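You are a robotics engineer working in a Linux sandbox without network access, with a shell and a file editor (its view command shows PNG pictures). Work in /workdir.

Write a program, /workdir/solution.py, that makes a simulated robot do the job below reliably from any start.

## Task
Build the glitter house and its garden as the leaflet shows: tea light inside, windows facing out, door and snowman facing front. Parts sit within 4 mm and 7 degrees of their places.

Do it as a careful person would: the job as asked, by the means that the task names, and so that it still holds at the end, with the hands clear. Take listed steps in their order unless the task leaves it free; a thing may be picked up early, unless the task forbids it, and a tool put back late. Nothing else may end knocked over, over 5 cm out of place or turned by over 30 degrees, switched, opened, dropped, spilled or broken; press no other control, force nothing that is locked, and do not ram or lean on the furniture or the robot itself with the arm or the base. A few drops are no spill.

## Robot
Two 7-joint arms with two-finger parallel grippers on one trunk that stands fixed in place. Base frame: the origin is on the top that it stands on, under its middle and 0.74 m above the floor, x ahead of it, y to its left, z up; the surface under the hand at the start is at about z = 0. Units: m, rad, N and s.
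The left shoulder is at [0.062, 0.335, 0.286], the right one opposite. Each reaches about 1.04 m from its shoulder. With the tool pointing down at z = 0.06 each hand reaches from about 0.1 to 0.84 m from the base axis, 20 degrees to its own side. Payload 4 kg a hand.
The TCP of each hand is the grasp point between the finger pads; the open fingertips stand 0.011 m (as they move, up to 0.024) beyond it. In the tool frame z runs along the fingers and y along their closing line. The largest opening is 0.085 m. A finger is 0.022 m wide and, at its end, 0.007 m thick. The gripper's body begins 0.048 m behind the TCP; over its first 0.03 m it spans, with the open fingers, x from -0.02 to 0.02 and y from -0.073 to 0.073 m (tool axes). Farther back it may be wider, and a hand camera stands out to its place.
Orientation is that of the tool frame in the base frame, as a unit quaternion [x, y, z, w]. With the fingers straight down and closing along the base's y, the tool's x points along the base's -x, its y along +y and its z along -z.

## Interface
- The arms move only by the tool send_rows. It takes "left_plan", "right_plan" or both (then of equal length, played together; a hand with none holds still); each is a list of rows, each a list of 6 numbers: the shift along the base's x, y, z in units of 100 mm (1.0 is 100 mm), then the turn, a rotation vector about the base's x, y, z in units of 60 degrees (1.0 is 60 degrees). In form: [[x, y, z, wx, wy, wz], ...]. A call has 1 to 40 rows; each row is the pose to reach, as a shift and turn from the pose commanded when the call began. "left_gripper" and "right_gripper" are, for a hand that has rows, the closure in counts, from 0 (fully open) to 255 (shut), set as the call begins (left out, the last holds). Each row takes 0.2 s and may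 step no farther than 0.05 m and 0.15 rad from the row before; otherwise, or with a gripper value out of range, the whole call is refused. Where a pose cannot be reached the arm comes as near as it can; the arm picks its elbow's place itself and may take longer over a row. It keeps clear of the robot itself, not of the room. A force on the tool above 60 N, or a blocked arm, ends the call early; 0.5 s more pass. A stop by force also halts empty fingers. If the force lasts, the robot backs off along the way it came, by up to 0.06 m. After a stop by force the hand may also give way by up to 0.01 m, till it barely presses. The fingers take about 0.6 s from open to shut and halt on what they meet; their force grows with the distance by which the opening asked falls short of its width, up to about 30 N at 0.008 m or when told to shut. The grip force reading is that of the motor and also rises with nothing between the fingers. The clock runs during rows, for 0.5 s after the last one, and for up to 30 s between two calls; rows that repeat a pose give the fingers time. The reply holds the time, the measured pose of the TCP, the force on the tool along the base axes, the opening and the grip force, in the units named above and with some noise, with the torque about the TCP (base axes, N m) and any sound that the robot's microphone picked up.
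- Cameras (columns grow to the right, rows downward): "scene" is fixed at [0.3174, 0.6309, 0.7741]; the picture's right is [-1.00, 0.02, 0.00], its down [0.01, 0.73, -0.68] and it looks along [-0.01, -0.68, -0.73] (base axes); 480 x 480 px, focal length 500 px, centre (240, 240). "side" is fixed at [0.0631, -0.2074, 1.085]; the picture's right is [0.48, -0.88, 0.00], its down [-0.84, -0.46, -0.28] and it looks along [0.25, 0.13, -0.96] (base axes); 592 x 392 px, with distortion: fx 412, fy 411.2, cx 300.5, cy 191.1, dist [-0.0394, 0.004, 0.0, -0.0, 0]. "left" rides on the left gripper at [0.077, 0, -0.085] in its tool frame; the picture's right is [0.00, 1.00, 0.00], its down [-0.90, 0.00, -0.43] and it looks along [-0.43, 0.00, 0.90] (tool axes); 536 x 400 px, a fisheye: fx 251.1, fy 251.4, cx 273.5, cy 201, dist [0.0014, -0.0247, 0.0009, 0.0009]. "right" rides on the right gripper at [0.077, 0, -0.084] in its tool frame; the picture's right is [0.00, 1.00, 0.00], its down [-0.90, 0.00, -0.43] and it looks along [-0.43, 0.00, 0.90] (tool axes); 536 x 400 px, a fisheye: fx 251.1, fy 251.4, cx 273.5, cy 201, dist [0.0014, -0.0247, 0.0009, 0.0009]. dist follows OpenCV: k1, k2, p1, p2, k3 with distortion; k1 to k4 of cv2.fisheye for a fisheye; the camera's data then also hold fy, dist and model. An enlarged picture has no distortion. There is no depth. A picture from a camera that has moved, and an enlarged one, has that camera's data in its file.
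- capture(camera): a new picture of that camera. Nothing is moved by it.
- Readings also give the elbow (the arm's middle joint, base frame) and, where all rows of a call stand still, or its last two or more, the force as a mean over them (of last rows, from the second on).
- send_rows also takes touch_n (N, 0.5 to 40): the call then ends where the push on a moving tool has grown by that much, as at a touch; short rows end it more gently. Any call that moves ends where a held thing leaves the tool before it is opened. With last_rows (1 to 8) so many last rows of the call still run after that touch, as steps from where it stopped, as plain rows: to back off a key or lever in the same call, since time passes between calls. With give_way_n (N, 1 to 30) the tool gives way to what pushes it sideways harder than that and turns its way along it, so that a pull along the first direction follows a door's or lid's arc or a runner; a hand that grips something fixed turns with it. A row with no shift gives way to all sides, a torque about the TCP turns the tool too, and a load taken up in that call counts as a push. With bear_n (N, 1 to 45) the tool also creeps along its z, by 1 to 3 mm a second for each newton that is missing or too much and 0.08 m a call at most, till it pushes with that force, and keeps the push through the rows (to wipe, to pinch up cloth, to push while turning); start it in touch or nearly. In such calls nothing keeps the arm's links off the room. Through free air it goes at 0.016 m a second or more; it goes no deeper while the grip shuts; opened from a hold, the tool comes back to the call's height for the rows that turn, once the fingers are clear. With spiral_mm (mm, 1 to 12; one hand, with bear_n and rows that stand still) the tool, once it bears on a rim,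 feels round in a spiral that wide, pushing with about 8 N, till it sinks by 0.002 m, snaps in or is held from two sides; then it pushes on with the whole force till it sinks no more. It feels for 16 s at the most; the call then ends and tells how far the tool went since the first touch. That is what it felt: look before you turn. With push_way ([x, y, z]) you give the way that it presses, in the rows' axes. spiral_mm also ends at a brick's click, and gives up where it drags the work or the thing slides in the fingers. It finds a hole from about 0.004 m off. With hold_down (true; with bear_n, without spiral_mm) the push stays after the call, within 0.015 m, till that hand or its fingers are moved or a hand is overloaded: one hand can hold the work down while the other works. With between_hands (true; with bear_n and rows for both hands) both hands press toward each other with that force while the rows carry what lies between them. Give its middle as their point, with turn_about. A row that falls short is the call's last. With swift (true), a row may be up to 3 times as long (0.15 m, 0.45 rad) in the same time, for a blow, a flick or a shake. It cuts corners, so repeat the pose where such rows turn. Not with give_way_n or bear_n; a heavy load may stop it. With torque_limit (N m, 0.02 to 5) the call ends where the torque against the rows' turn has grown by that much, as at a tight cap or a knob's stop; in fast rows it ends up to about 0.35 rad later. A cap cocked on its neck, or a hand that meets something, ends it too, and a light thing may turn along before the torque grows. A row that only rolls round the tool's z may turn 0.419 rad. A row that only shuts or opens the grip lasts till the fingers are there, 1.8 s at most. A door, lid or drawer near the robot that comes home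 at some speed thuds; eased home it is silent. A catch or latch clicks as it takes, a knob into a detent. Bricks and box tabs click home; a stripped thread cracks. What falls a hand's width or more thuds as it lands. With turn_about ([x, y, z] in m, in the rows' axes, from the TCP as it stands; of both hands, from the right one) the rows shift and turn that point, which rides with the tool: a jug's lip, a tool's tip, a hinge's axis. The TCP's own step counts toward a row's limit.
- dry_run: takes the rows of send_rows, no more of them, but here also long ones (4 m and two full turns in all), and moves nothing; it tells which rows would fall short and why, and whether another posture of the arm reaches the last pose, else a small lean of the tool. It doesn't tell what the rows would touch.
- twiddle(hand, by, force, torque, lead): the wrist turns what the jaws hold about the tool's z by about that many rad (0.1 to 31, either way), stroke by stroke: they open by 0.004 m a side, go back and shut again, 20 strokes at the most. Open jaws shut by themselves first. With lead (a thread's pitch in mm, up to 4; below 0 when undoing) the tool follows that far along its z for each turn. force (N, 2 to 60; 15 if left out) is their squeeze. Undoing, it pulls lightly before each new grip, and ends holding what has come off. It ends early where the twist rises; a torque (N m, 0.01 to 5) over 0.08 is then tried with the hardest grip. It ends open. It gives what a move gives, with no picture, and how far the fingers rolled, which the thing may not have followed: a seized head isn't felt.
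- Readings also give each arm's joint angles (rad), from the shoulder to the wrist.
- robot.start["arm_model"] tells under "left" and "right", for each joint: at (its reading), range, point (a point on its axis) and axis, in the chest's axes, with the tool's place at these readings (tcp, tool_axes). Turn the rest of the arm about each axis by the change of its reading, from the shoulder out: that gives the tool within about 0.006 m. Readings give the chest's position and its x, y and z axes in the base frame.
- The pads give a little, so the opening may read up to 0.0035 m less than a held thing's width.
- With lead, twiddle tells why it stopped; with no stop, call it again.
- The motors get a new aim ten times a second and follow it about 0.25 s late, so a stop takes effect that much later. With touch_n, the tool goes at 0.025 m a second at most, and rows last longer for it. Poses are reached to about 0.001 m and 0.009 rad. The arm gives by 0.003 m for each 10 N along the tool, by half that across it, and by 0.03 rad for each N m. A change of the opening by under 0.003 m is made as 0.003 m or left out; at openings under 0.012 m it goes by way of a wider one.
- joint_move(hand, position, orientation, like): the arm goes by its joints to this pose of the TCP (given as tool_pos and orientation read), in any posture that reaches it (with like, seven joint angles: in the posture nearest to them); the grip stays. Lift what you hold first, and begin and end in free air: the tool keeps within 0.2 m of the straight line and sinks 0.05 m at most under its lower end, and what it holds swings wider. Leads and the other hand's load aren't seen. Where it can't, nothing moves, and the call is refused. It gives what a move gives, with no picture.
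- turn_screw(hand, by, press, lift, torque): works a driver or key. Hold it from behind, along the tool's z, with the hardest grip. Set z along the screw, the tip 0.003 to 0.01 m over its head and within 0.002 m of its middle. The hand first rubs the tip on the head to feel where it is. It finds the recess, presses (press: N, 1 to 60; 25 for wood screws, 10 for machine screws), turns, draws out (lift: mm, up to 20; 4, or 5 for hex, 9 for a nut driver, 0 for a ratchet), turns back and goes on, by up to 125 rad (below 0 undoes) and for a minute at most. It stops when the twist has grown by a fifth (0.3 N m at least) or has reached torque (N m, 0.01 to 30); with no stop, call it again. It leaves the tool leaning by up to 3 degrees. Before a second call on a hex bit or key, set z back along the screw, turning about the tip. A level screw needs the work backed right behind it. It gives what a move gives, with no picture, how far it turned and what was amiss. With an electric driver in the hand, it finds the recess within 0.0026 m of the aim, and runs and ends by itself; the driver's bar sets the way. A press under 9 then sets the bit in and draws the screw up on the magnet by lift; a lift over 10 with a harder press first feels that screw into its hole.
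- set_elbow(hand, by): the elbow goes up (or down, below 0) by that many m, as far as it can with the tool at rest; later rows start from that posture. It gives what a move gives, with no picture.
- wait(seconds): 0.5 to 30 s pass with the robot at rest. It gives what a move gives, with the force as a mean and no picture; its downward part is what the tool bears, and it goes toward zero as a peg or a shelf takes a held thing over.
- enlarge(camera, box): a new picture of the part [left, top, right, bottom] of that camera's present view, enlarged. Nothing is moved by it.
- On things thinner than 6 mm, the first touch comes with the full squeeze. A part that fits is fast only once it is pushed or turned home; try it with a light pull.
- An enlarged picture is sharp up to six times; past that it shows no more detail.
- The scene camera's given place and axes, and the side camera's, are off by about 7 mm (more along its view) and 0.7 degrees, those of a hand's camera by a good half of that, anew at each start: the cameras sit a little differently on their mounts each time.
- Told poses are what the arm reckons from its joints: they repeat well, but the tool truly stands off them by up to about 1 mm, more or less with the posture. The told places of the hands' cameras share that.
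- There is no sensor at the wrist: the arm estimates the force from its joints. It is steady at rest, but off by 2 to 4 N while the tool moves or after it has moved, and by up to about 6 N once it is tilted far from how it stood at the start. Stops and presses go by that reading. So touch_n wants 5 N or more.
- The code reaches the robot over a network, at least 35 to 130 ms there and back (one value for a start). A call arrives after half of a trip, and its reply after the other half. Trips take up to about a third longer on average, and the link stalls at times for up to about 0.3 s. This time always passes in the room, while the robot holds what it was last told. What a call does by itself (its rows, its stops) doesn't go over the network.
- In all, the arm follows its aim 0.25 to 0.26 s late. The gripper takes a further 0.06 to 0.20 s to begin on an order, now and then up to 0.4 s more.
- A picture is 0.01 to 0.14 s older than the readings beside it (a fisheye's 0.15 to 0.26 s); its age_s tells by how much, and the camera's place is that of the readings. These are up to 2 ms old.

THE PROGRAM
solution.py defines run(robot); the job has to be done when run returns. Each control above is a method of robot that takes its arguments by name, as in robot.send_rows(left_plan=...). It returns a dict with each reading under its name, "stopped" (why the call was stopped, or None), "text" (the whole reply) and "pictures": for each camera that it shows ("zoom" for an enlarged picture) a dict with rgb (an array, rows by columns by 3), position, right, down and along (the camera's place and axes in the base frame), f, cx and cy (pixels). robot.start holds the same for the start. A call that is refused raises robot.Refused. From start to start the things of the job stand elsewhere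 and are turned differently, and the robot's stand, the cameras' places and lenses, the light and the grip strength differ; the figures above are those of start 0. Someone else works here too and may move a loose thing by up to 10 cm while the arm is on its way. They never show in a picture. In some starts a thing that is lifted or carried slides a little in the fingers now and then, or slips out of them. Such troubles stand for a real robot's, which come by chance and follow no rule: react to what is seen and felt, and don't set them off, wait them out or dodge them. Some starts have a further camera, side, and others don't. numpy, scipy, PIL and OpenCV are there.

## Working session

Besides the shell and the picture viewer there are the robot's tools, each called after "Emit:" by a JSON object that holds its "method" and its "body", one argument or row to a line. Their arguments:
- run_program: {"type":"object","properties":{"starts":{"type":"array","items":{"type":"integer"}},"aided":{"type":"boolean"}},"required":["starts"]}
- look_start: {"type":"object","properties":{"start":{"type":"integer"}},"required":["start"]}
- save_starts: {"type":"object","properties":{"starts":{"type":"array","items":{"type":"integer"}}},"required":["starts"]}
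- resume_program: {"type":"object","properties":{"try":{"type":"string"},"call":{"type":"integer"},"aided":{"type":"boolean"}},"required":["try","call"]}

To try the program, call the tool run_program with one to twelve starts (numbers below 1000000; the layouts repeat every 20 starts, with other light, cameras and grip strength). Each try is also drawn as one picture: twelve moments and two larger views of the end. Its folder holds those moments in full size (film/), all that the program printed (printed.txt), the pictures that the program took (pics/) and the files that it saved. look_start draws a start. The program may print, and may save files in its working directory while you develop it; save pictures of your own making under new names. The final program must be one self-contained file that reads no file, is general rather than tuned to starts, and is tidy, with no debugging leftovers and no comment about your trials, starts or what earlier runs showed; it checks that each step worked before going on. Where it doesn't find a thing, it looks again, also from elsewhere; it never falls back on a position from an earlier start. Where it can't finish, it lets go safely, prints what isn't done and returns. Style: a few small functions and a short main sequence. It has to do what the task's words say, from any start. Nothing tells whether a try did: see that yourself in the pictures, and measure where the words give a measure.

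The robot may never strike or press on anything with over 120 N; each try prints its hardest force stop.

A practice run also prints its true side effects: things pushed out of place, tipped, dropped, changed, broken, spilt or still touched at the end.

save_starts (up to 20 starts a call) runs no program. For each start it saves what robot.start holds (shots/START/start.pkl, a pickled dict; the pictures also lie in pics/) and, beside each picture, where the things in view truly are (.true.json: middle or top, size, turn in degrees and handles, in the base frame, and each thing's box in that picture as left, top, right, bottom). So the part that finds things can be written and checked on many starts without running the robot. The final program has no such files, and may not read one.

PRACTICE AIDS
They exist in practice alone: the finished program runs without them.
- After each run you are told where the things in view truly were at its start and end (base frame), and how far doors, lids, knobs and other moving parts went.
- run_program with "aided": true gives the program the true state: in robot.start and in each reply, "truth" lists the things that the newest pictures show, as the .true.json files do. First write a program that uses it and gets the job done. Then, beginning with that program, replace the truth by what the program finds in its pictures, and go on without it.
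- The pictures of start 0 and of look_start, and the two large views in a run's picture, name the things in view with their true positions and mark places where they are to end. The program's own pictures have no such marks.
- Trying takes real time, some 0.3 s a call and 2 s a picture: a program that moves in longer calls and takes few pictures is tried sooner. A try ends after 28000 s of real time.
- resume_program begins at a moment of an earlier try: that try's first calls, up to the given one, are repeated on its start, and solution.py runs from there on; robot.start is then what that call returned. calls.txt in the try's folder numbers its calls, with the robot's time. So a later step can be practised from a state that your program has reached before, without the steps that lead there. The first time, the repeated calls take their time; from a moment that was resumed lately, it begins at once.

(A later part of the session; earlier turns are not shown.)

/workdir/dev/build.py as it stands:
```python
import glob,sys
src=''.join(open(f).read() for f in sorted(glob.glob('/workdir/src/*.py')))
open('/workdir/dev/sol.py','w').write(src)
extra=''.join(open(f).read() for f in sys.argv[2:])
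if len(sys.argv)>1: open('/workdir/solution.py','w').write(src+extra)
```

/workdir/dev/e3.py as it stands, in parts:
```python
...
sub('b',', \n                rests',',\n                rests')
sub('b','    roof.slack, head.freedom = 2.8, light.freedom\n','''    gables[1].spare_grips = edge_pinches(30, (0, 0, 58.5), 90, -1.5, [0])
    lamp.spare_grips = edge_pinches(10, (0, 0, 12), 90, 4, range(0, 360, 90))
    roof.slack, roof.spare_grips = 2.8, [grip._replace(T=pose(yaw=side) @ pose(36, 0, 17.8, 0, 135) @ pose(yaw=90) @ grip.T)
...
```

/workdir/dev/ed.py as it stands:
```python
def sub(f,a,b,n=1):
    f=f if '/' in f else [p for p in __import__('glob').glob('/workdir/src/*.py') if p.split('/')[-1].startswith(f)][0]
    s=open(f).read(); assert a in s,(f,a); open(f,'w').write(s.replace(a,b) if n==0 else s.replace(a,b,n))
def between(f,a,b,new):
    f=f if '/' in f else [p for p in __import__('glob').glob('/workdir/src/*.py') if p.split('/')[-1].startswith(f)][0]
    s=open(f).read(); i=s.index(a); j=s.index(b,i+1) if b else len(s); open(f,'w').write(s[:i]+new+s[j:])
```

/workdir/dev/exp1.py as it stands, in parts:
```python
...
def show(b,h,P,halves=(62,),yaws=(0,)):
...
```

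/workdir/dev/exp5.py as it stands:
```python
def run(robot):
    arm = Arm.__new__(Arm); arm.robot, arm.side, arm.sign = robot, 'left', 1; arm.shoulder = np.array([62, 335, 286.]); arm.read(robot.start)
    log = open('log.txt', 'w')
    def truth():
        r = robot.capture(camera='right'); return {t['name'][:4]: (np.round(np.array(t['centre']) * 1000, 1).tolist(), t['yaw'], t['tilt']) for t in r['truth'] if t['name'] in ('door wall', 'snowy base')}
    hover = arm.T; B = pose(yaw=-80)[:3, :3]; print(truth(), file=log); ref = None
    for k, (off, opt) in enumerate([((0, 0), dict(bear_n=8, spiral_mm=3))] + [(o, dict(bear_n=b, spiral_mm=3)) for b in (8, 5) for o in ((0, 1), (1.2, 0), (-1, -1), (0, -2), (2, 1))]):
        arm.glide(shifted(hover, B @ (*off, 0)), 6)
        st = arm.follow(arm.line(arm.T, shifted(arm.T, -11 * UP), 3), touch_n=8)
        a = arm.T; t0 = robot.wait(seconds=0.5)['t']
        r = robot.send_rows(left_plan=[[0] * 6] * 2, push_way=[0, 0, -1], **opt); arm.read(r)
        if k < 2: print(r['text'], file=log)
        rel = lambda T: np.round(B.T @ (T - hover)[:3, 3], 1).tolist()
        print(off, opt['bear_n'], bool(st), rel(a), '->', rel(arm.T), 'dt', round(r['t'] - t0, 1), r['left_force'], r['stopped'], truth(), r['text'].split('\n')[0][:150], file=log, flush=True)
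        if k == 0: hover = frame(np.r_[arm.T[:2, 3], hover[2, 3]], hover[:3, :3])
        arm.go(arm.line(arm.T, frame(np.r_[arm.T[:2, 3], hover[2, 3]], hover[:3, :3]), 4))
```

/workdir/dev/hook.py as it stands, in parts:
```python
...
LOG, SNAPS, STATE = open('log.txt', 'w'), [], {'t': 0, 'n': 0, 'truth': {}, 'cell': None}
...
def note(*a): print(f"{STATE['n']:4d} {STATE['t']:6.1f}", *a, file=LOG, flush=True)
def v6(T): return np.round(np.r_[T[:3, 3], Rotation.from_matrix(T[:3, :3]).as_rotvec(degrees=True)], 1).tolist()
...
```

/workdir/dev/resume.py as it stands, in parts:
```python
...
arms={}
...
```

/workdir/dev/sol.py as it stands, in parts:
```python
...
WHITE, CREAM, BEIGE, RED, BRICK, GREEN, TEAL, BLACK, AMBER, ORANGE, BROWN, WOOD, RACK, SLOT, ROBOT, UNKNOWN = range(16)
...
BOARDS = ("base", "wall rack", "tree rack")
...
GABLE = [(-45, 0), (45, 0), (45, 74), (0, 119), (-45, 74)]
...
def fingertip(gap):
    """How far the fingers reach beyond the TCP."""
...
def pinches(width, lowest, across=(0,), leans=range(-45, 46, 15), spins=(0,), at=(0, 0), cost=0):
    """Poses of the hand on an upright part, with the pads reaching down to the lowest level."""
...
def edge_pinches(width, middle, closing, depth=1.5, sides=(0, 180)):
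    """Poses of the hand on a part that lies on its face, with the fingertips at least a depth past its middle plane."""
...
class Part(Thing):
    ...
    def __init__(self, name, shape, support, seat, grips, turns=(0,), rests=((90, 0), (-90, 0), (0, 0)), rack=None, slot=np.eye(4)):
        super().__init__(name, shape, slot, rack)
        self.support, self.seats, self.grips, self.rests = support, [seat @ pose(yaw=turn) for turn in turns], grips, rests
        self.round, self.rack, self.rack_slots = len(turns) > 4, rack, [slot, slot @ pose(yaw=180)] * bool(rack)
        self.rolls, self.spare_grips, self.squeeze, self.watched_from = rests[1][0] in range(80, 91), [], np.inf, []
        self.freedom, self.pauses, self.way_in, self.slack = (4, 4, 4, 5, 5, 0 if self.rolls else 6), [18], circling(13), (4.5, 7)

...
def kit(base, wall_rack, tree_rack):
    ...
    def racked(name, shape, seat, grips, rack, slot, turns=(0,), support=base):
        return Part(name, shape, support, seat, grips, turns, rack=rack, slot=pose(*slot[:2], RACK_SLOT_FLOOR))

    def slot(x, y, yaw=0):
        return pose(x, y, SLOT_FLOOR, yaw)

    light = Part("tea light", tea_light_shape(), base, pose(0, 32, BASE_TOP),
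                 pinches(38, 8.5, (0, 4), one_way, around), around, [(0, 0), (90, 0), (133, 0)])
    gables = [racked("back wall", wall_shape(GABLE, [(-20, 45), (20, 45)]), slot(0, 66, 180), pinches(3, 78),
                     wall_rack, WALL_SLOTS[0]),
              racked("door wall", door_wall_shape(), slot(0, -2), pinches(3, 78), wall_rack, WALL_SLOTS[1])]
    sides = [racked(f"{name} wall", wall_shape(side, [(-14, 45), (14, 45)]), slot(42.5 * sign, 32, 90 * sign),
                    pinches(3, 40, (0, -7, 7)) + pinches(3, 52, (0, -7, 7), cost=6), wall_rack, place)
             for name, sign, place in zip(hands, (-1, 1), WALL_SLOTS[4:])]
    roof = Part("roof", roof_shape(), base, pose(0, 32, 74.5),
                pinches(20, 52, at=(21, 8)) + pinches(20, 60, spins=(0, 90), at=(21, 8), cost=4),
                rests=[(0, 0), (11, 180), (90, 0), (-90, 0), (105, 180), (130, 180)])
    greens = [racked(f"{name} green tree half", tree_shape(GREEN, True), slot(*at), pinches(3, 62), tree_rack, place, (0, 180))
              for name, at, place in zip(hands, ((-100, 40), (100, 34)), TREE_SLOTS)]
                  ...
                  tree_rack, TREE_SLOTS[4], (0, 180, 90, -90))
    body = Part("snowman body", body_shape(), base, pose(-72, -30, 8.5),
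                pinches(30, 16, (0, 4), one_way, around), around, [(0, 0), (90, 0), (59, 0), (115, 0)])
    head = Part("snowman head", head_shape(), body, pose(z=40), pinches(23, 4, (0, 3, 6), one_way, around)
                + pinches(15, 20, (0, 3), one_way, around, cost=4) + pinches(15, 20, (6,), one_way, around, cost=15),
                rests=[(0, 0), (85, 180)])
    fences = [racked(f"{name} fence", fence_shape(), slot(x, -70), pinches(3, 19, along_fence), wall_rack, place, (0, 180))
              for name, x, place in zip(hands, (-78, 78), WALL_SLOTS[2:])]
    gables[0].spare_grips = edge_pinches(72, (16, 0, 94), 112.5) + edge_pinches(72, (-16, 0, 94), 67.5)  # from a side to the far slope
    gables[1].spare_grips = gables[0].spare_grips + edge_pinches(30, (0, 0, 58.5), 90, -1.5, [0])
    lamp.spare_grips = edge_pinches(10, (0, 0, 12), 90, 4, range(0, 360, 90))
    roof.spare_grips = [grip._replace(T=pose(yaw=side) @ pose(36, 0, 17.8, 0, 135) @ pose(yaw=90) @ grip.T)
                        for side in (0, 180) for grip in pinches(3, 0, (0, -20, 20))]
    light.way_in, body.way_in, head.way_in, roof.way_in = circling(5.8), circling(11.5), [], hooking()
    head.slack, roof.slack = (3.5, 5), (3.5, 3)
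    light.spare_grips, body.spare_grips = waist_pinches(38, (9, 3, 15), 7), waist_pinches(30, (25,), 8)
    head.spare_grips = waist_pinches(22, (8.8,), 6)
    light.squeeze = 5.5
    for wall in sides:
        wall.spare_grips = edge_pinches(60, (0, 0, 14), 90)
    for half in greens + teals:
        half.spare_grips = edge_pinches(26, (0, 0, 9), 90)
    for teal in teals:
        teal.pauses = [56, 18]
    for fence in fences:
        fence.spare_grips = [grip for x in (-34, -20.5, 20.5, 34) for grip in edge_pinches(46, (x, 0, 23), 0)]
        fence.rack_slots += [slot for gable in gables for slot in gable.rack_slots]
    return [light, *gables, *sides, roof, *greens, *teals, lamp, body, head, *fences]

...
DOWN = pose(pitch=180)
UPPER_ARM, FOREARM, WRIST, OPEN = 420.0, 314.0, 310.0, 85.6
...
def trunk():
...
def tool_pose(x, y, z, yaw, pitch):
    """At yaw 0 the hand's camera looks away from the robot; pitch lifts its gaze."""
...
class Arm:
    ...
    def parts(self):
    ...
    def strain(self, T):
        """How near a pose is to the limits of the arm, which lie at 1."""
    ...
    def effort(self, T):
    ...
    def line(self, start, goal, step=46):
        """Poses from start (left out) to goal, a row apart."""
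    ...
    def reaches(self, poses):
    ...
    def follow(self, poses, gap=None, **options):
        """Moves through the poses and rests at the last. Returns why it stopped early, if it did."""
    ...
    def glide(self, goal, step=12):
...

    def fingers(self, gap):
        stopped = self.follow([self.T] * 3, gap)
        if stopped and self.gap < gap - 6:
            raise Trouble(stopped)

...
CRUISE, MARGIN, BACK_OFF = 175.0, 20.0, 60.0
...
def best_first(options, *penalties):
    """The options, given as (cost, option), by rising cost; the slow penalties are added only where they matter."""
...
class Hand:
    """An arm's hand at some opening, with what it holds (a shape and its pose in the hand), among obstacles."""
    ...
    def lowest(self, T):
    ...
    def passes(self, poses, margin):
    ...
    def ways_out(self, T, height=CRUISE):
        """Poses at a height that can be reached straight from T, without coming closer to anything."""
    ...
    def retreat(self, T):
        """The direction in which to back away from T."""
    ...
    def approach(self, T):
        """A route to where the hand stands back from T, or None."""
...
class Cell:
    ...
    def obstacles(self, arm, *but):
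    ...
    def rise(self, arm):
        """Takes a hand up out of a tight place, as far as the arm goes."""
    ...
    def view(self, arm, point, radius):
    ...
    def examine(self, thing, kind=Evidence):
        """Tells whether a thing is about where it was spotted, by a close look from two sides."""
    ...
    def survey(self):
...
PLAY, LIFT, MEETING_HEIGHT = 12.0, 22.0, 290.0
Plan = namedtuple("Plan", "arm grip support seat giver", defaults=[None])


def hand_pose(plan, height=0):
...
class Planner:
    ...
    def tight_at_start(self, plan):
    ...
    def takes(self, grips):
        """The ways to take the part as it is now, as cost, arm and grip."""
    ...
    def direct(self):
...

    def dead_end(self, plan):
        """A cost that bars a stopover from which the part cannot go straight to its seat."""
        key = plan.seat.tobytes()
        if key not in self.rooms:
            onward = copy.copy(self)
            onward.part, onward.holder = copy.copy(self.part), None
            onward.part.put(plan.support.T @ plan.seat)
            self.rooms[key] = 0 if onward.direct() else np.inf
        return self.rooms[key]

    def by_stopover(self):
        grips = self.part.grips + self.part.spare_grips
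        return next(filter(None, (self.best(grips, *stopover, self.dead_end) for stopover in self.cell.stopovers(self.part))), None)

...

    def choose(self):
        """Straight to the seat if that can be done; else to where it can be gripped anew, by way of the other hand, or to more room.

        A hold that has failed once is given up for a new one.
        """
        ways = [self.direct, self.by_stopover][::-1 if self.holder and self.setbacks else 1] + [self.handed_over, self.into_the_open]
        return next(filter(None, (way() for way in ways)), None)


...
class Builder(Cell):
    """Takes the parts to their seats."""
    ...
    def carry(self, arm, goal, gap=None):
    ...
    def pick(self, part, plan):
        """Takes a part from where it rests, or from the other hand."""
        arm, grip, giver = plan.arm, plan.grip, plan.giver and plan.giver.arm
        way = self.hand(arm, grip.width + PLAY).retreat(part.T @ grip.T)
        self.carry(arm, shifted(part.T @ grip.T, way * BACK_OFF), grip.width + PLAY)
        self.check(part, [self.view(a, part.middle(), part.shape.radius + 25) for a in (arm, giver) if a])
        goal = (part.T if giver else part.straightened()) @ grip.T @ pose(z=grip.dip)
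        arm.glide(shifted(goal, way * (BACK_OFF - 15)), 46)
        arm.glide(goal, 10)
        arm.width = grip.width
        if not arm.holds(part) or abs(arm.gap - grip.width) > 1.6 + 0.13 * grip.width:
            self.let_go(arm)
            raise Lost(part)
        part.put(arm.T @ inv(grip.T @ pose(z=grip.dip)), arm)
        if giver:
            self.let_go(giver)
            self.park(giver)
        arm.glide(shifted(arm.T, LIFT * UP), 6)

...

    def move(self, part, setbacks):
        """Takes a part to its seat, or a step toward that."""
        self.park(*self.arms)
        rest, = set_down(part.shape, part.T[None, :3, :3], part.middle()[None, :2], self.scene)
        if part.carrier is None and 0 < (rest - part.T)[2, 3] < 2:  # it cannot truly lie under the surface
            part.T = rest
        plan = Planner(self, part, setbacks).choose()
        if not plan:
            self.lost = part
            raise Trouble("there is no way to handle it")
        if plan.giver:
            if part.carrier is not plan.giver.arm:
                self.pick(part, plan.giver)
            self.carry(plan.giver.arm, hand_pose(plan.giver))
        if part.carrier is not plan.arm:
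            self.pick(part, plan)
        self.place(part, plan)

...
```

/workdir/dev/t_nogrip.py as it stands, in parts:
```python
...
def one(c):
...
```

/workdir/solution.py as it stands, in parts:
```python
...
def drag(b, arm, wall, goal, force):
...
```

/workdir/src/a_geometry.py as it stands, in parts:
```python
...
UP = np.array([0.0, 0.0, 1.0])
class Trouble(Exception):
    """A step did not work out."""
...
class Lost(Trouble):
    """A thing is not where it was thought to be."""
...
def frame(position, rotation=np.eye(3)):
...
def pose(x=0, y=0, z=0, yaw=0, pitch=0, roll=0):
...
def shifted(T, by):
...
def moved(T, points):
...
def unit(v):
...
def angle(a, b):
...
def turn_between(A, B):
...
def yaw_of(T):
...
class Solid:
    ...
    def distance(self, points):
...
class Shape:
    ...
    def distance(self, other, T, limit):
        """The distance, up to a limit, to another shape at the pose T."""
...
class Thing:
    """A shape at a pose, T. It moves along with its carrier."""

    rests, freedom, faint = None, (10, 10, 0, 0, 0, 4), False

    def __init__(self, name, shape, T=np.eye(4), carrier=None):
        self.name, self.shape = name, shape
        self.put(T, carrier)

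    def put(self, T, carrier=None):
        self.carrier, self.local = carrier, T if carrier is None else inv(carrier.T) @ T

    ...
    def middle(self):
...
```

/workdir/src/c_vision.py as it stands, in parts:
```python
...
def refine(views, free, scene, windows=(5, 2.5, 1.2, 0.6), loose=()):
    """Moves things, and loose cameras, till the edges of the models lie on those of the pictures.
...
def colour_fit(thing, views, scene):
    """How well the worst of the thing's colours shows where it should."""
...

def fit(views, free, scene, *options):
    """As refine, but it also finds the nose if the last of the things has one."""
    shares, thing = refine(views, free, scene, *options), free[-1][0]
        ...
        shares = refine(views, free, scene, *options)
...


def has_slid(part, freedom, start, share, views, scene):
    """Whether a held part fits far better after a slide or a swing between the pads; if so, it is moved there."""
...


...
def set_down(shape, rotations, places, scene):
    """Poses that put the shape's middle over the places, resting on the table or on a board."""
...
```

```bash
cd /workdir/dev; cat > hook_flip.py <<'E'


# ---- development hook: tips a flat gable up against the rack
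def truths(b, arm, at):
    b.view(arm, at, 250); return {q['name']: q for q in STATE['truth']}

def _run(robot):
    b = Builder(robot); b.survey(); wall = b.parts[1]; rack = b.racks[0]; arm = b.arms[0]; wall.put(wall.T)
    local = pose(yaw=-90) @ pose(0, -110); cen = lambda q: np.array(q['centre']) * 1000
    d0 = None; rack0 = rack.T
    for kind, z0, stops in [('side', 0.0, (6, 20, 50, 95)), ('back', 0.0, (6, 20, 50, 95)), ('side', -1, (6, 20, 50, 95)), ('back', -1, (6, 20, 50, 95))]:
        q = truths(b, arm, wall.middle())
        if 'door wall' in q:
            d0 = cen(q['door wall']) if d0 is None else d0; rack.T = shifted(rack0, cen(q['door wall']) - d0)
        side = rack.T @ local; c = cen(q['back wall']); wall.put(pose(c[0], c[1], 1.5, q['back wall']['yaw'], roll=90) @ frame(-wall.shape.middle))
        x, y, _ = moved(inv(side) @ wall.T, 119 * UP)
        def at(a):
            u, v = 1.5 + 6 * min(a / 45, 1) ** 0.7, 1.5 * a / 90; a = np.radians(a)
            return u - 119 * np.cos(a), z0 + 119 * np.sin(a) - v
        off, yaws, gap = (11, (90, -90), 1) if kind == 'side' else (7.5 + 10, (0, 180), 20)
        hand = lambda p, yaw: side @ pose(x, p[0] - off, p[1] + fingertip(gap), yaw) @ DOWN
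        yaw = min(yaws, key=lambda w: arm.strain(hand(at(0), w)))
        b.carry(arm, hand((y - 6, 60), yaw), gap); arm.glide(hand((y - 6, z0), yaw), 10)
        note('TRIAL', kind, z0, 'down', robot.wait(seconds=0.5)['left_force'], arm.gap)
        arm.follow(arm.line(arm.T, hand(at(0), yaw), 5)); a0 = 0
        for a1 in stops:
            why = arm.follow([hand(at(a), yaw) for a in np.linspace(a0, a1, int((a1 - a0) / 2.5) + 2)[1:]]); a0 = a1
            q = truths(b, arm, moved(arm.T, 40 * UP)); w = q.get('back wall')
            note('TRIAL', a1, why, w and (w['tilt'], np.round(moved(inv(side), cen(w)))), 'rack', 'door wall' in q and d0 is not None and cen(q['door wall']) - d0, round(arm.gap, 1))
            if w and w['tilt'] > 88: break
        arm.follow(arm.line(arm.T, shifted(arm.T, 20 * UP), 3)); b.rise(arm); w = truths(b, arm, wall.middle())['back wall']
        note('TRIAL end', w['tilt'])
        if w['tilt'] < 80: return
E
python3 resume.py 040_start9 "TRIAL drag 8 .2.0" hook_flip.py
```

```text
call 123
```

Emit:
{"method": "resume_program", "body": {
  "try": "040_start9",
  "call": 123,
  "aided": true
}}

```text
start 9: the program ran to its end; ended at 278 s after 19 calls; force stops 0; side effects: none; picture: runs/041_start9/film.png
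truly, at the start (base frame, m): snowy base middle [0.309, -0.108, 0.013], turned -74.0 degrees; battery tea light middle [0.231, 0.115, 0.037], turned -104.0 degrees; door wall middle [0.372, 0.246, 0.066], turned -94.0 degrees; back wall middle [0.428, 0.242, 0.066], turned -94.0 degrees; side wall middle [0.367, 0.134, 0.042], turned -94.0 degrees; side wall middle [0.419, 0.13, 0.042], turned -94.0 degrees; house roof middle [0.457, -0.454, 0.049], turned -164.0 degrees; green tree half middle [0.253, -0.327, 0.057], turned -90.0 degrees; teal tree half middle [0.365, -0.327, 0.057], turned -90.0 degrees; green tree half middle [0.309, -0.327, 0.057], turned -90.0 degrees; teal tree half middle [0.421, -0.327, 0.057], turned -90.0 degrees; picket fence middle [0.261, 0.255, 0.029], turned -94.0 degrees; picket fence middle [0.316, 0.25, 0.029], turned -94.0 degrees; snowman body middle [0.181, -0.496, 0.025], turned 82.0 degrees; snowman head middle [0.468, -0.303, 0.015], turned 121.0 degrees; street lamp middle [0.263, -0.483, 0.053], turned -90.0 degrees
truly, at the end (base frame, m): snowy base middle [0.309, -0.108, 0.013], turned -74.0 degrees; battery tea light middle [0.23, 0.109, 0.037], turned -105.0 degrees; door wall middle [0.373, 0.238, 0.066], turned -95.0 degrees; back wall middle [0.344, 0.297, 0.059], turned 175.0 degrees; side wall middle [0.367, 0.127, 0.042], turned -95.0 degrees; side wall middle [0.419, 0.122, 0.042], turned -95.0 degrees; house roof middle [0.457, -0.454, 0.049], turned -164.0 degrees; green tree half middle [0.253, -0.327, 0.057], turned -90.0 degrees; teal tree half middle [0.365, -0.327, 0.057], turned -90.0 degrees; green tree half middle [0.309, -0.327, 0.057], turned -90.0 degrees; teal tree half middle [0.421, -0.327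, 0.057], turned -90.0 degrees; picket fence middle [0.262, 0.248, 0.029], turned -95.0 degrees; picket fence middle [0.317, 0.243, 0.029], turned -95.0 degrees; snowman body middle [0.181, -0.496, 0.025], turned 82.0 degrees; snowman head middle [0.468, -0.303, 0.015], turned 121.0 degrees; street lamp middle [0.263, -0.483, 0.053], turned -90.0 degrees
```

```bash
cd /workdir; cut -c1-200 runs/041_start9/log.txt
```

```text
 129  259.7 TRIAL side 0.0 down [1.6, 0.4, 1.7] 0.0
 132  263.9 TRIAL 6 None (84, array([ -3., -57.,   8.])) rack [ 0. -2.  0.] 0.0
 134  266.0 TRIAL 20 None (70, array([ -2., -52.,  22.])) rack [ 0. -4.  0.] 0.0
 136  269.5 TRIAL 50 None (39, array([ -2., -31.,  47.])) rack [ 0. -8.  0.] 0.0
 138  274.1 TRIAL 95 None (7, array([-2., 12., 59.])) rack [ 0. -8.  0.] 0.0
 141  277.6 TRIAL end 8
 141  277.6 END real 41 cpu 2
```

```bash
cd /workdir; tail -22 runs/040_start14/log.txt | cut -c1-200; sed -n '112,124p' runs/040_start14/calls.txt
```

```text
  58  119.4 fit_closely #3 examine roof 0.92 2v True col 0.98 [436.6, -391.4, 9.1, 9.7, 10.2, 91.2] true[0.6, 0.1, 0.6] y92.0/92 t13/12.6
  61  128.0   joint_move right gap 85.0 0.1 F [-1.7, 1.8, 0.0] z 329.7  
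  64  131.6 fit_closely #4 examine tea light 0.92 1v True col 0.61 [231.1, 146.4, 16.5, 1.7, 0.4, -156.3] true[0.3, -0.3, 2.0] y10.0/-156 t0/1.3
  67  138.9 fit_closely #5 examine tea light 0.89 2v True col 0.62 [232.4, 147.3, 17.0, -0.4, -0.7, -36.5] true[-1.2, -1.5, 1.5] y10.0/-36 t0/0.8
  72  150.1 fit_closely #6 examine snowman body 0.95 1v True col 0.96 [284.8, -556.2, -0.9, -0.1, -0.4, -126.0] true[1.2, -0.9, 1.4] y-141.0/-126 t0/0.3
  75  157.8 fit_closely #7 examine snowman body 0.94 2v True col 0.90 [285.7, -556.7, -0.3, 0.0, -0.3, -126.0] true[0.4, -0.4, 0.8] y-141.0/-126 t0/0.2
  78  168.7 fit_closely #8 examine snowman head 0.86 1v True col 0.66 [66.7, -412.7, 0.7, -2.4, 0.4, 40.4] true[0.4, 1.1, -0.6] y43.0/40 t0/2.4
  81  177.3 fit_closely #9 examine snowman head 0.9 2v True col 0.71 [66.3, -412.1, 0.5, 0.0, 0.0, 41.9] true[0.7, 1.1, -0.4] y43.0/42 t0/0.0
  87  188.9 #10 check wall rack 0.77  | back wall 0.97 d[-1.3, 0.3, 0.2, -0.0, -0.1, -0.9] true[-0.4, -1.0, 0.3] y-90.0/-90 t0/0.1
  90  193.5   send_rows left gap 3.1 27.1 F [-3.3, -0.3, 1.0] z 108.2  
  91  195.0 pick back wall
 105  225.1 TRIAL drag 8 [-30.0, 20.0, 0.0] -> [-26.0, 14.0, 0.0] None
 111  240.1   SHORT [-1.1 -0.4 -3. ] 0.3 [  4.  15.  28. 135. -13.  33.  10.] 8
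 112  240.1 TRIAL drag 8 [0.0, 0.0, 25.0] -> [2.0, -1.0, 3.0] None
 116  248.2   SHORT [ 6.8  9.7 -3.3] 0.3 [-10.  33.   3. 145. -30.   3.  42.] 13
 117  250.3   SHORT [-1.9 -1.2 -2.3] 0.5 [ 10.  12.  25. 140. -10.  30.  24.] 8
 118  250.3 TRIAL drag 8 [26.0, -46.0, -2.0] -> [-29.0, -59.0, 1.0] the arm fell short
 122  258.9   SHORT [10.1 -1.1 -0.7] 0.4 [ -8.  32.   2. 145. -20.   3.  30.] 14
 124  261.0 TRIAL drag 8 [55.0, 14.0, -3.0] -> [37.0, 9.0, -3.0] the arm fell short
 127  266.2 #11 check wall rack 0.00 d[0.0, -0.0, 0.0, 0.0, 0.0, 0.0] 
 132  280.3 TRIAL flip (2.5, 2.5, 94) None tilt 90 [-18. -59.   2.] rack moved [ 0. -1.  0.]
 132  280.3 END real 347 cpu 92
112 240.1 s enlarge
113 240.3 s dry_run
114 243.7 s send_rows
115 245.4 s send_rows
116 248.2 s send_rows
117 250.3 s send_rows
118 250.3 s enlarge
119 250.5 s dry_run
120 253.7 s send_rows
121 255.4 s send_rows
122 258.9 s send_rows
123 261.0 s send_rows
124 261.1 s enlarge
```

```bash
cd /workdir/dev; cp hook_flip.py hook_flip_ok.py; cat > hook_turn.py <<'E'


# ---- development hook: turns a flat gable on the table
def truths(b, arm, at):
    b.view(arm, at, 250); return {q['name']: q for q in STATE['truth']}

def _run(robot):
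    b = Builder(robot); b.survey(); wall = b.parts[1]; arm = b.arms[0]; wall.put(wall.T); cen = lambda q: np.array(q['centre']) * 1000
    def look():
        q = truths(b, arm, wall.middle())['back wall']; c = cen(q); wall.put(pose(c[0], c[1], 1.5, q['yaw'], roll=90) @ frame(-wall.shape.middle))
    look(); home = moved(wall.T, 52 * UP) + (60, 70, 0)
    for gap, turn, radius, per, bear in [(80, 0, 0, 15, 0), (80, 45, 10, 15, 0), (80, -45, 10, 15, 8), (80, 45, 0, 15, 0), (80, -45, 10, 30, 0), (40, 45, 10, 15, 0), (80, -45, 6, 10, 0), (80, 45, 10, 15, 14), (1, -45, 10, 15, 0)]:
        starts = [wall.T @ pose(0, 1.5, 52, roll=90) @ pose(z=-fingertip(gap), yaw=y) for y in (0, 180)]
        c = moved(wall.T, 52 * UP); n = int(max(abs(turn) / per * 8, norm(home - c) / 6)) + 1; before = wall.T
        Ds = [frame(c + (home - c) * s + radius * (pose(yaw=45 * (k + 1))[:3, 0] - (1, 0, 0))) @ pose(yaw=turn * s) @ frame(-c) for k, s in enumerate(np.linspace(0, 1, n + 1)[1:])]
        Ds.append(frame(home) @ pose(yaw=turn) @ frame(-c))
        start = min(starts, key=lambda T: max(arm.strain(T), arm.strain(Ds[-1] @ T)))
        b.carry(arm, shifted(start, 60 * UP), gap); start = shifted(start, -2.5 * UP); arm.follow(arm.line(arm.T, start, 8))
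        f = robot.wait(seconds=0.5)['left_force']
        why = arm.follow([start] * 2 + [D @ start for D in Ds], **({'bear_n': bear} if bear else {})); g = arm.gap
        for _ in range(2): arm.follow(arm.line(arm.T, shifted(arm.T, 50 * UP), 15))
        look(); o = pose(z=52); e = lambda T: np.round(v6(inv(before @ o) @ T @ o))[[0, 2, 4]].tolist()
        note('TRIAL', (gap, turn, radius, per, bear), f, round(g), e(Ds[-1] @ before), '->', e(wall.T), why)
E
python3 resume.py 040_start9 "TRIAL drag 8 .2.0" hook_turn.py
```

```text
call 123
```

Emit:
{"method": "resume_program", "body": {
  "try": "040_start9",
  "call": 123,
  "aided": true
}}

```text
start 9: the program ran to its end; ended at 395 s after 76 calls; force stops 0; side effects: none; picture: runs/042_start9/film.png
truly, at the start (base frame, m): snowy base middle [0.309, -0.108, 0.013], turned -74.0 degrees; battery tea light middle [0.231, 0.115, 0.037], turned -104.0 degrees; door wall middle [0.372, 0.246, 0.066], turned -94.0 degrees; back wall middle [0.428, 0.242, 0.066], turned -94.0 degrees; side wall middle [0.367, 0.134, 0.042], turned -94.0 degrees; side wall middle [0.419, 0.13, 0.042], turned -94.0 degrees; house roof middle [0.457, -0.454, 0.049], turned -164.0 degrees; green tree half middle [0.253, -0.327, 0.057], turned -90.0 degrees; teal tree half middle [0.365, -0.327, 0.057], turned -90.0 degrees; green tree half middle [0.309, -0.327, 0.057], turned -90.0 degrees; teal tree half middle [0.421, -0.327, 0.057], turned -90.0 degrees; picket fence middle [0.261, 0.255, 0.029], turned -94.0 degrees; picket fence middle [0.316, 0.25, 0.029], turned -94.0 degrees; snowman body middle [0.181, -0.496, 0.025], turned 82.0 degrees; snowman head middle [0.468, -0.303, 0.015], turned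 121.0 degrees; street lamp middle [0.263, -0.483, 0.053], turned -90.0 degrees
truly, at the end (base frame, m): snowy base middle [0.309, -0.108, 0.013], turned -74.0 degrees; battery tea light middle [0.231, 0.115, 0.037], turned -104.0 degrees; door wall middle [0.373, 0.246, 0.066], turned -94.0 degrees; back wall middle [0.317, 0.432, 0.002], turned -132.0 degrees; side wall middle [0.368, 0.134, 0.042], turned -95.0 degrees; side wall middle [0.42, 0.13, 0.042], turned -95.0 degrees; house roof middle [0.457, -0.454, 0.049], turned -164.0 degrees; green tree half middle [0.253, -0.327, 0.057], turned -90.0 degrees; teal tree half middle [0.365, -0.327, 0.057], turned -90.0 degrees; green tree half middle [0.309, -0.327, 0.057], turned -90.0 degrees; teal tree half middle [0.421, -0.327, 0.057], turned -90.0 degrees; picket fence middle [0.262, 0.255, 0.029], turned -94.0 degrees; picket fence middle [0.317, 0.25, 0.029], turned -94.0 degrees; snowman body middle [0.181, -0.496, 0.025], turned 82.0 degrees; snowman head middle [0.468, -0.303, 0.015], turned 121.0 degrees; street lamp middle [0.263, -0.483, 0.053], turned -90.0 degrees
```

```bash
cd /workdir; cut -c1-200 runs/042_start9/log.txt
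```

```text
 131  266.3   SHORT [-0.6 -0.7 -3.2] 0.3 [-19.  31.  -1. 120.   0.  30.  24.] 5
 133  267.9 TRIAL (80, 0, 0, 15, 0) [1.5, -0.5, 6.5] 80 [-54.0, 75.0, -0.0] -> [-43.0, 48.0, -2.0] None
 138  282.4   SHORT [ 0.1 -1.9 -3.5] 0.4 [-10.  31.  13. 121. -13.  30.  -6.] 5
 140  283.9 TRIAL (80, 45, 10, 15, 0) [2.4, 0.4, 4.3] 79 [-10.0, 27.0, 45.0] -> [-17.0, 27.0, 40.0] None
 144  292.5   send_rows left gap 80.2 0.0 F [1.1, 1.0, -0.5] z 16.0 stopped in row 4 (left hand): the held thing left the tool; the commanded pose is now the measured one 
 147  295.6 TRIAL (80, -45, 10, 15, 8) [1.7, 0.1, 8.4] 80 [5.0, 4.0, -45.0] -> [-1.0, 2.0, -1.0] stopped in row 4 (left hand): the held thing left the tool; the commanded pose is now the measured one
 152  310.4   send_rows left gap 76.4 0.1 F [1.3, 0.6, 0.4] z 17.6 stopped in row 1 (left hand): the held thing left the tool; the commanded pose is now the measured one 
 154  312.0 TRIAL (80, 45, 0, 15, 0) [1.2, 0.2, 7.4] 83 [6.0, 3.0, 45.0] -> [9.0, 1.0, 16.0] None
 159  324.8   send_rows left gap 79.0 0.0 F [2.0, 0.8, -0.7] z 24.1 stopped in row 2 (left hand): the held thing left the tool; the commanded pose is now the measured one 
 161  326.4 TRIAL (80, -45, 10, 30, 0) [1.4, -0.2, 5.7] 83 [-3.0, 0.0, -45.0] -> [-6.0, -1.0, -34.0] None
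 165  339.9   SHORT [0.6 2.7 1.8] 0.5 [ -7.  37.  17. 122. -23.  24. -17.] 29
 166  341.5   SHORT [-0.4 -2.6 -3.1] 0.3 [ -3.  30.  21. 120. -20.  33. -21.] 5
 168  343.1 TRIAL (40, 45, 10, 15, 0) [0.5, -1.0, 6.1] 40 [4.0, -0.0, 45.0] -> [-1.0, -2.0, 35.0] None
 172  358.4   SHORT [-2.5 -0.3  2.4] 0.7 [-17.  37.   3. 122.  -4.  21.  19.] 40
 174  360.2   send_rows left gap 80.2 0.0 F [2.2, -0.1, -0.4] z 44.4 stopped in row 3 (left hand): the held thing left the tool; the commanded pose is now the measured one 
 176  361.8 TRIAL (80, -45, 6, 10, 0) [1.6, 0.0, 5.9] 79 [3.0, 4.0, -45.0] -> [-1.0, 4.0, -38.0] None
 181  377.0   SHORT [-0.2 -1.5 -5.2] 0.7 [ -5.  32.  19. 121. -20.  30. -17.] 5
 183  378.6 TRIAL (80, 45, 10, 15, 14) [1.1, 1.1, 4.8] 78 [4.0, -2.0, 45.0] -> [6.0, -0.0, 43.0] None
 190  394.8 TRIAL (1, -45, 10, 15, 0) [1.7, 0.1, 0.9] 0 [0.0, -3.0, -45.0] -> [69.0, 54.0, -6.0] None
 190  394.8 END real 138 cpu 4
```

```bash
cd /workdir/dev; cat > _e.py <<'E'
from ed import *
# --- side walls that are upside down
sub('a','rests, freedom, faint = None, (10, 10, 0, 0, 0, 4), False','rests, freedom, faint, twin = None, (10, 10, 0, 0, 0, 4), False, None')
between('c','def fit(views','def has_slid','''def turn_to_windows(wall, views, scene):
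    """Turns a wall that has the same outline upside down the way that its windows show. Tells whether it was turned."""
    before, shown = wall.T, colour_fit(wall, views, scene)
    wall.T = before @ wall.twin
    turned = shown < 0.3 and colour_fit(wall, views, scene) > shown + 0.25
    wall.T = wall.T if turned else before
    return turned


def fit(views, free, scene, *options):
    """As refine, but it also finds the nose or the windows of the last of the things, as its outline does not tell of them."""
    shares, thing = refine(views, free, scene, *options), free[-1][0]
    turn = turn_to_nose if ORANGE in thing.shape.colours else None if thing.twin is None else turn_to_windows
    if turn and turn(thing, views, scene):
        shares = refine(views, free, scene, *options)
    return shares


''')
sub('b','''    gables[0].spare_grips = edge_pinches(72, (16, 0, 94), 112.5) + edge_pinches(72, (-16, 0, 94), 67.5)  # from a side to the far slope
    gables[1].spare_grips = gables[0].spare_grips + edge_pinches(30, (0, 0, 58.5), 90, -1.5, [0])
''','''    gables[1].spare_grips = edge_pinches(30, (0, 0, 58.5), 90, -1.5, [0])
''')
sub('b','''        wall.spare_grips = edge_pinches(60, (0, 0, 14), 90)
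''','''        wall.twin = pose(z=72, pitch=180)
        wall.spare_grips = edge_pinches(60, (0, 0, 14), 90) + [grip._replace(T=wall.twin @ grip.T) for grip in pinches(3, 52)]
''')
sub('h','''        arm.glide(shifted(goal, way * (BACK_OFF - 15)), 46)
''','''        if turn_between(arm.T, goal) > 30:
            raise Trouble("it is turned another way than was thought")
        arm.glide(shifted(goal, way * (BACK_OFF - 15)), 46)
''')
# --- pushing
sub('g','''Plan = namedtuple("Plan", "arm grip support seat giver", defaults=[None])
''','''Plan = namedtuple("Plan", "arm grip support seat giver", defaults=[None])
Push = namedtuple("Push", "arm path gap press outcome")  # outcome: things and the poses that it leaves them in
''')
between('g','    def dead_end(','    def by_stopover','''    def onward(self, T):
        """The planner for when the part rests at the pose T."""
        planner = copy.copy(self)
        planner.part, planner.holder = copy.copy(self.part), None
        planner.part.put(T)
        return planner

    def dead_end(self, plan):
        """A cost that bars a stopover from which the part cannot go straight to its seat."""
        key = plan.seat.tobytes()
        if key not in self.rooms:
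            self.rooms[key] = 0 if self.onward(plan.support.T @ plan.seat).direct() else np.inf
        return self.rooms[key]

''')
between('g','    def choose(',None,'''    def pushing(self, paths, gap, press, outcome):
        """The push along the easiest of the paths, given with their costs, on which a hand keeps clear of everything."""
        options = [(cost + max(arm.effort(T) for T in (path[0], path[-1])), (arm, path))
                   for cost, path in paths for arm in self.cell.arms]
        for arm, path in best_first(options):
            hand, raised = Hand(arm, gap, [t for t in self.obstacles[arm] if t.name not in BOARDS]), path + frame(5 * UP, 0)
            out = hand.passes(raised[::2], 4) and list(itertools.islice(hand.ways_out(raised[-1]), 1))
            there = out and hand.approach(raised[0])
            if there and arm.reaches([*there, *path, *out]):
                return Push(arm, path, gap, press, outcome)
        return None

    def docks(self):
        """Pairs of a board and a pose on the table, at one of its sides, that has the board behind it."""
        for board, yaw in itertools.product((self.cell.base, *self.cell.racks), range(0, 360, 90)):
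            length, depth, _ = np.abs(moved(pose(yaw=yaw), board.shape.solids[0].corners.max(0)))
            for x in np.linspace(55 - length, length - 55, 5):
                yield board, pose(*board.T[:2, 3], 0, yaw_of(board.T) + yaw) @ pose(x, -depth)

    def stood_up(self):
        """Tips up a gable that lies with its foot toward a board. Its peak rests against the fingers, and the board gives way."""
        part, gap = self.part, 16
        for board, dock in self.docks() if part.too_wide else ():
            (x, y, z), rise = (inv(dock) @ part.T)[:3, 3], 90 - angle(part.T[:3, 2], UP)
            if abs(x) < 22 and -35 < y < 6 and z < 6 and abs(rise) < 12 and angle(unit(part.T[:2, 2]), -dock[:2, 1]) < 6:
                rise *= rise > 4
                feet = [pose(x, at, 0, roll=90 - rise) for at in np.arange(y - 16, 5, 5)] + [
                    pose(x, 5 + 6 * min(2 * s, 1) ** 0.7, -1.6 * s, roll=(90 - rise) * (1 - s) - 5 * s) for s in np.linspace(0, 1, 36)]
                tips = [moved(dock, moved(foot, (GABLE[3][1] - gap / 2) * UP) + (0, -11, fingertip(gap))) for foot in feet]
                paths = [(0, np.array([tool_pose(*tip, yaw_of(dock) + yaw, 0) for tip in tips])) for yaw in (90, -90)]
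                outcome = (board, shifted(board.T, 11 * dock[:3, 1])), (part, dock @ feet[-1] @ pose(yaw=180 * (part.T[2, 1] < 0)))
                return self.pushing(paths, gap, 0, outcome)
        return None

    def skid(self, stations):
        """The part's poses while it slides through stations (x, y and yaw from where it is), or None if something is in its way."""
        part, middle, steps = self.part, self.part.middle(), [np.zeros(3)]
        for a, b in zip([np.zeros(3), *stations], stations):
            for k, step in enumerate(np.linspace(a, b, int(max(norm((b - a)[:2]) / 6, abs(b - a)[2] / 2)) + 2)[1:-1]):
                steps.append(step + 9 * pose(yaw=45 * k)[:3, 0] * (a[2] != b[2]))  # it turns more readily while it circles
            steps.append(b)
        flat = pose(yaw=yaw_of(part.T), roll=90 * np.sign(part.T[2, 1]))
        others = [t for t in self.cell.scene + trunk() if t.name != part.name]
        poses = set_down(part.shape, np.array([pose(yaw=yaw) @ flat for _, _, yaw in steps])[:, :3, :3], (middle + steps)[:, :2], others)

        def room(T):
            return np.array([t.shape.distance(part.shape, inv(t.T) @ shifted(T, 2.5 * UP), 2) for t in others])

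        least = room(poses[0]) - 0.5
        return poses if np.diff(poses[:, 2, 3]).max() < 1 and all((room(T) > least).all() for T in poses[::-3]) else None

    def skid_routes(self):
        """Stations on ways to anywhere near or, for a gable, on to a board, where it is turned with its foot toward that."""
        part, middle = self.part, self.part.middle()
        near = [far * pose(yaw=yaw)[:3, 0] for far in (25, 50, 80, 120, 160) for yaw in range(0, 360, 20)]
        if not part.too_wide:
            return [[place] for place in near]
        routes = []
        for _, dock in self.docks():
            turn = (yaw_of(dock) - yaw_of(part.T) + 180 * (part.T[2, 1] > 0)) % 360 - 180
            before, end = (np.r_[(moved(dock, np.array([0, y, 0])) - middle)[:2], 0] for y in (-95, -76))
            routes += [[via, before, before + turn * UP, end + turn * UP] for via in [before, *near[36:72:3]]]
        return routes

    def slid(self):
        """Slides a plate that lies flat, with the fingertips on it, to where it can be gripped or stood up."""
        part, gap = self.part, 50 if self.part.too_wide else 16
        if part.carrier or part.grips[0].width > 5 or abs(part.T[2, 1]) < 0.88 or part.middle()[2] > 40:
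            return None
        presses = pinches(gap, 0, (0, -12, 12), (0, -25, 25), range(0, 180, 30))
        routes = sorted(self.skid_routes(), key=lambda route: norm(np.diff([np.zeros(3), *route], axis=0), axis=1).sum())
        for poses in itertools.islice((poses for poses in map(self.skid, routes) if poses is not None), 40):
            onward = self.onward(poses[-1])
            grips = (Plan(arm, grip, None, None) for cost, arm, grip in onward.takes(part.spare_grips) if cost < 40)
            if onward.stood_up() or any(onward.tight_at_start(plan) < 20 for plan in grips):
                tops = poses @ inv(poses[0]) @ frame(moved(poses[0], part.shape.middle) + 1.5 * UP)
                push = self.pushing([(grip.cost, tops @ grip.T) for grip in presses], gap, 14, [(part, poses[-1])])
                if push:
                    return push
        return None

    def choose(self):
        """Straight to the seat if that can be done; else to where it can be gripped anew, by way of the other hand, or to more room.

        A hold that has failed once is given up for a new one. What cannot be gripped at all is pushed.
        """
        ways = [self.direct, self.by_stopover][::-1 if self.holder and self.setbacks else 1]
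        return next(filter(None, (way() for way in (*ways, self.handed_over, self.stood_up, self.into_the_open, self.slid))), None)
''')
sub('b','''        self.freedom, self.pauses, self.way_in, self.slack =''','''        self.too_wide = np.ptp(shape.corners, axis=0)[::2].min() > OPEN
        self.freedom, self.pauses, self.way_in, self.slack =''')
sub('h','''        if plan.giver:
            if part.carrier is not plan.giver.arm:''','''        if isinstance(plan, Push):
            return self.push(part, plan)
        if plan.giver:
            if part.carrier is not plan.giver.arm:''')
sub('h','''    def move(self''','''    def push(self, part, plan):
        """Pushes a part with the fingertips, and looks where that has left it."""
        arm, path = plan.arm, list(plan.path)
        start = shifted(path[0], UP * (part.middle()[2] + 10 - self.hand(arm, plan.gap).lowest(path[0]))) if plan.press else path[0]
        self.carry(arm, shifted(start, self.hand(arm, plan.gap).retreat(shifted(start, 5 * UP)) * BACK_OFF), plan.gap)
        arm.glide(start, 10)
        if plan.press:
            arm.drag(path, plan.press)
        else:
            arm.follow(path)
        for thing, T in plan.outcome:
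            thing.T = T
        arm.follow(arm.line(arm.T, shifted(arm.T, 18 * UP), 3))
        if not self.examine(part):
            raise Lost(part)

    def move(self''')
sub('d','''    def fingers(self''','''    def drag(self, poses, force):
        """Follows the poses at whatever height the fingertips bear down with the force."""
        self.follow([self.T] * 6, bear_n=force)
        for k in range(0, len(poses), 36):
            if self.follow([self.T] * 2 + [shifted(T, UP * (self.T - T)[2, 3]) for T in poses[k:k + 36]], bear_n=force):
                break

    def fingers(self''')
E
python3 _e.py; python3 build.py; cat t_nogrip.py t_nogrip.sh plan_at.py
```

```text
import sys; B=sys.argv[1:]; sys.argv[1:]=[]
from plan_at import *
from multiprocessing import Pool
import io,contextlib,collections
C=[('027_start121',33,'back wall',[394.7,78.3,26.7,-81.2,39.8,13.5]),('027_start125',35,'left wall',[383.9,173.7,22.0,44.2,-98.8,-95.6]),
('027_start130',130,'right green tree half',[255.6,-234.4,20.4,85.5,33.0,32.4]),('027_start134',67,'right wall',None),('027_start138',20,'back wall',[384.7,312.7,21.5,-12.6,130.9,-108.6]),
('027_start138',160,'left fence',[203.0,275.2,0.3,-4.0,125.3,-125.0]),('027_start139',83,'right teal tree half',[253.6,-152.8,19.4,98.6,-52.1,-84.6])]
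def one(c):
  o=io.StringIO()
  with contextlib.redirect_stdout(o):
    run,k,name,v=c; b,by=builder(run,k); p=by[name]
    p.put(S.nudge(np.array(v)) if v else S.pose(130,79,1.5,153,0,90)@S.pose(z=-36))
    G=p.grips+p.spare_grips+S.chance_pinches(p); P=S.Planner(b,p,0); rows=[]; why=collections.Counter()
    for c,arm,g in P.takes(G):
        T=p.T@g.T
        if c==np.inf: why['reach']+=1; continue
        if S.Hand(arm,g.width+S.PLAY,[]).lowest(T)<-3: why['table']+=1; continue
        r=min((round(float(S.Hand(arm,g.width+S.PLAY,[t]).clearance(T,8)),1),t.name) for t in P.obstacles[arm] if S.norm(t.middle()-p.middle())<t.shape.radius+250)
        rows.append((r,round(c),g.width,S.moved(g.T,S.UP*S.fingertip(g.width)).round(),round(S.hand_shape(g.width+4).distance(p.shape,S.inv(g.T),0),1),round(P.tightness(arm,g.width,T),1) if r[0]>1 else '',arm.side))
    print(run,name,p.middle().round(),dict(why),len(rows))
    for r in sorted(rows,key=lambda r:-r[0][0])[:4]: print('  ',*r)
    P.choose()
  return o.getvalue()
with Pool(2) as P: print(*P.map(one,[C[int(i)] for i in B] or C,1),sep='')
cat <<'F' | xargs -P2 -L1 bash -c 'echo "$0 $2: $(python3 plan_at.py $0 $1 "$2" 2>&1 | tail -n +2 | grep -v "^  File\|^    [a-z~^]* *$\|Traceback" | cut -c1-110 | head -7)"'
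026_start102 37 "back wall"
026_start102 89 "street lamp"
026_start109 57 "right wall"
026_start80 75 "left teal tree half"
026_start92 69 "left green tree half"
024_start87 91 "snowman body"
F
# plan for a part in the scene of a snap: plan_at.py RUN k part
import sys,os; A=sys.argv[1:]; sys.argv[1:]=[]
from fake import *
from snap import snaps,SHAPES
def builder(run,k):
    class R: start=pickle.load(open('/workdir/shots/0/start.pkl','rb'))
    b=FB(R); by={t.name:t for t in [b.base,*b.racks,*b.parts]}; things=snaps(run)[k]['things']
    for n,T,c in things:
        t=by.setdefault(n,S.Thing(n,SHAPES[n])); t.put(T); b.scene.append(t)
    for n,T,c in things:
        if c in by: by[n].put(T,by[c])
    for a in b.arms: a.reset_posture()
    return b,by
if __name__=='__main__':
    b,by=builder(A[0],int(A[1])); print([(n,t.T[:2,3].round().tolist()) for n,t in by.items() if n in('leaflet','base','wall rack')]); b.install(by[A[2]])
```

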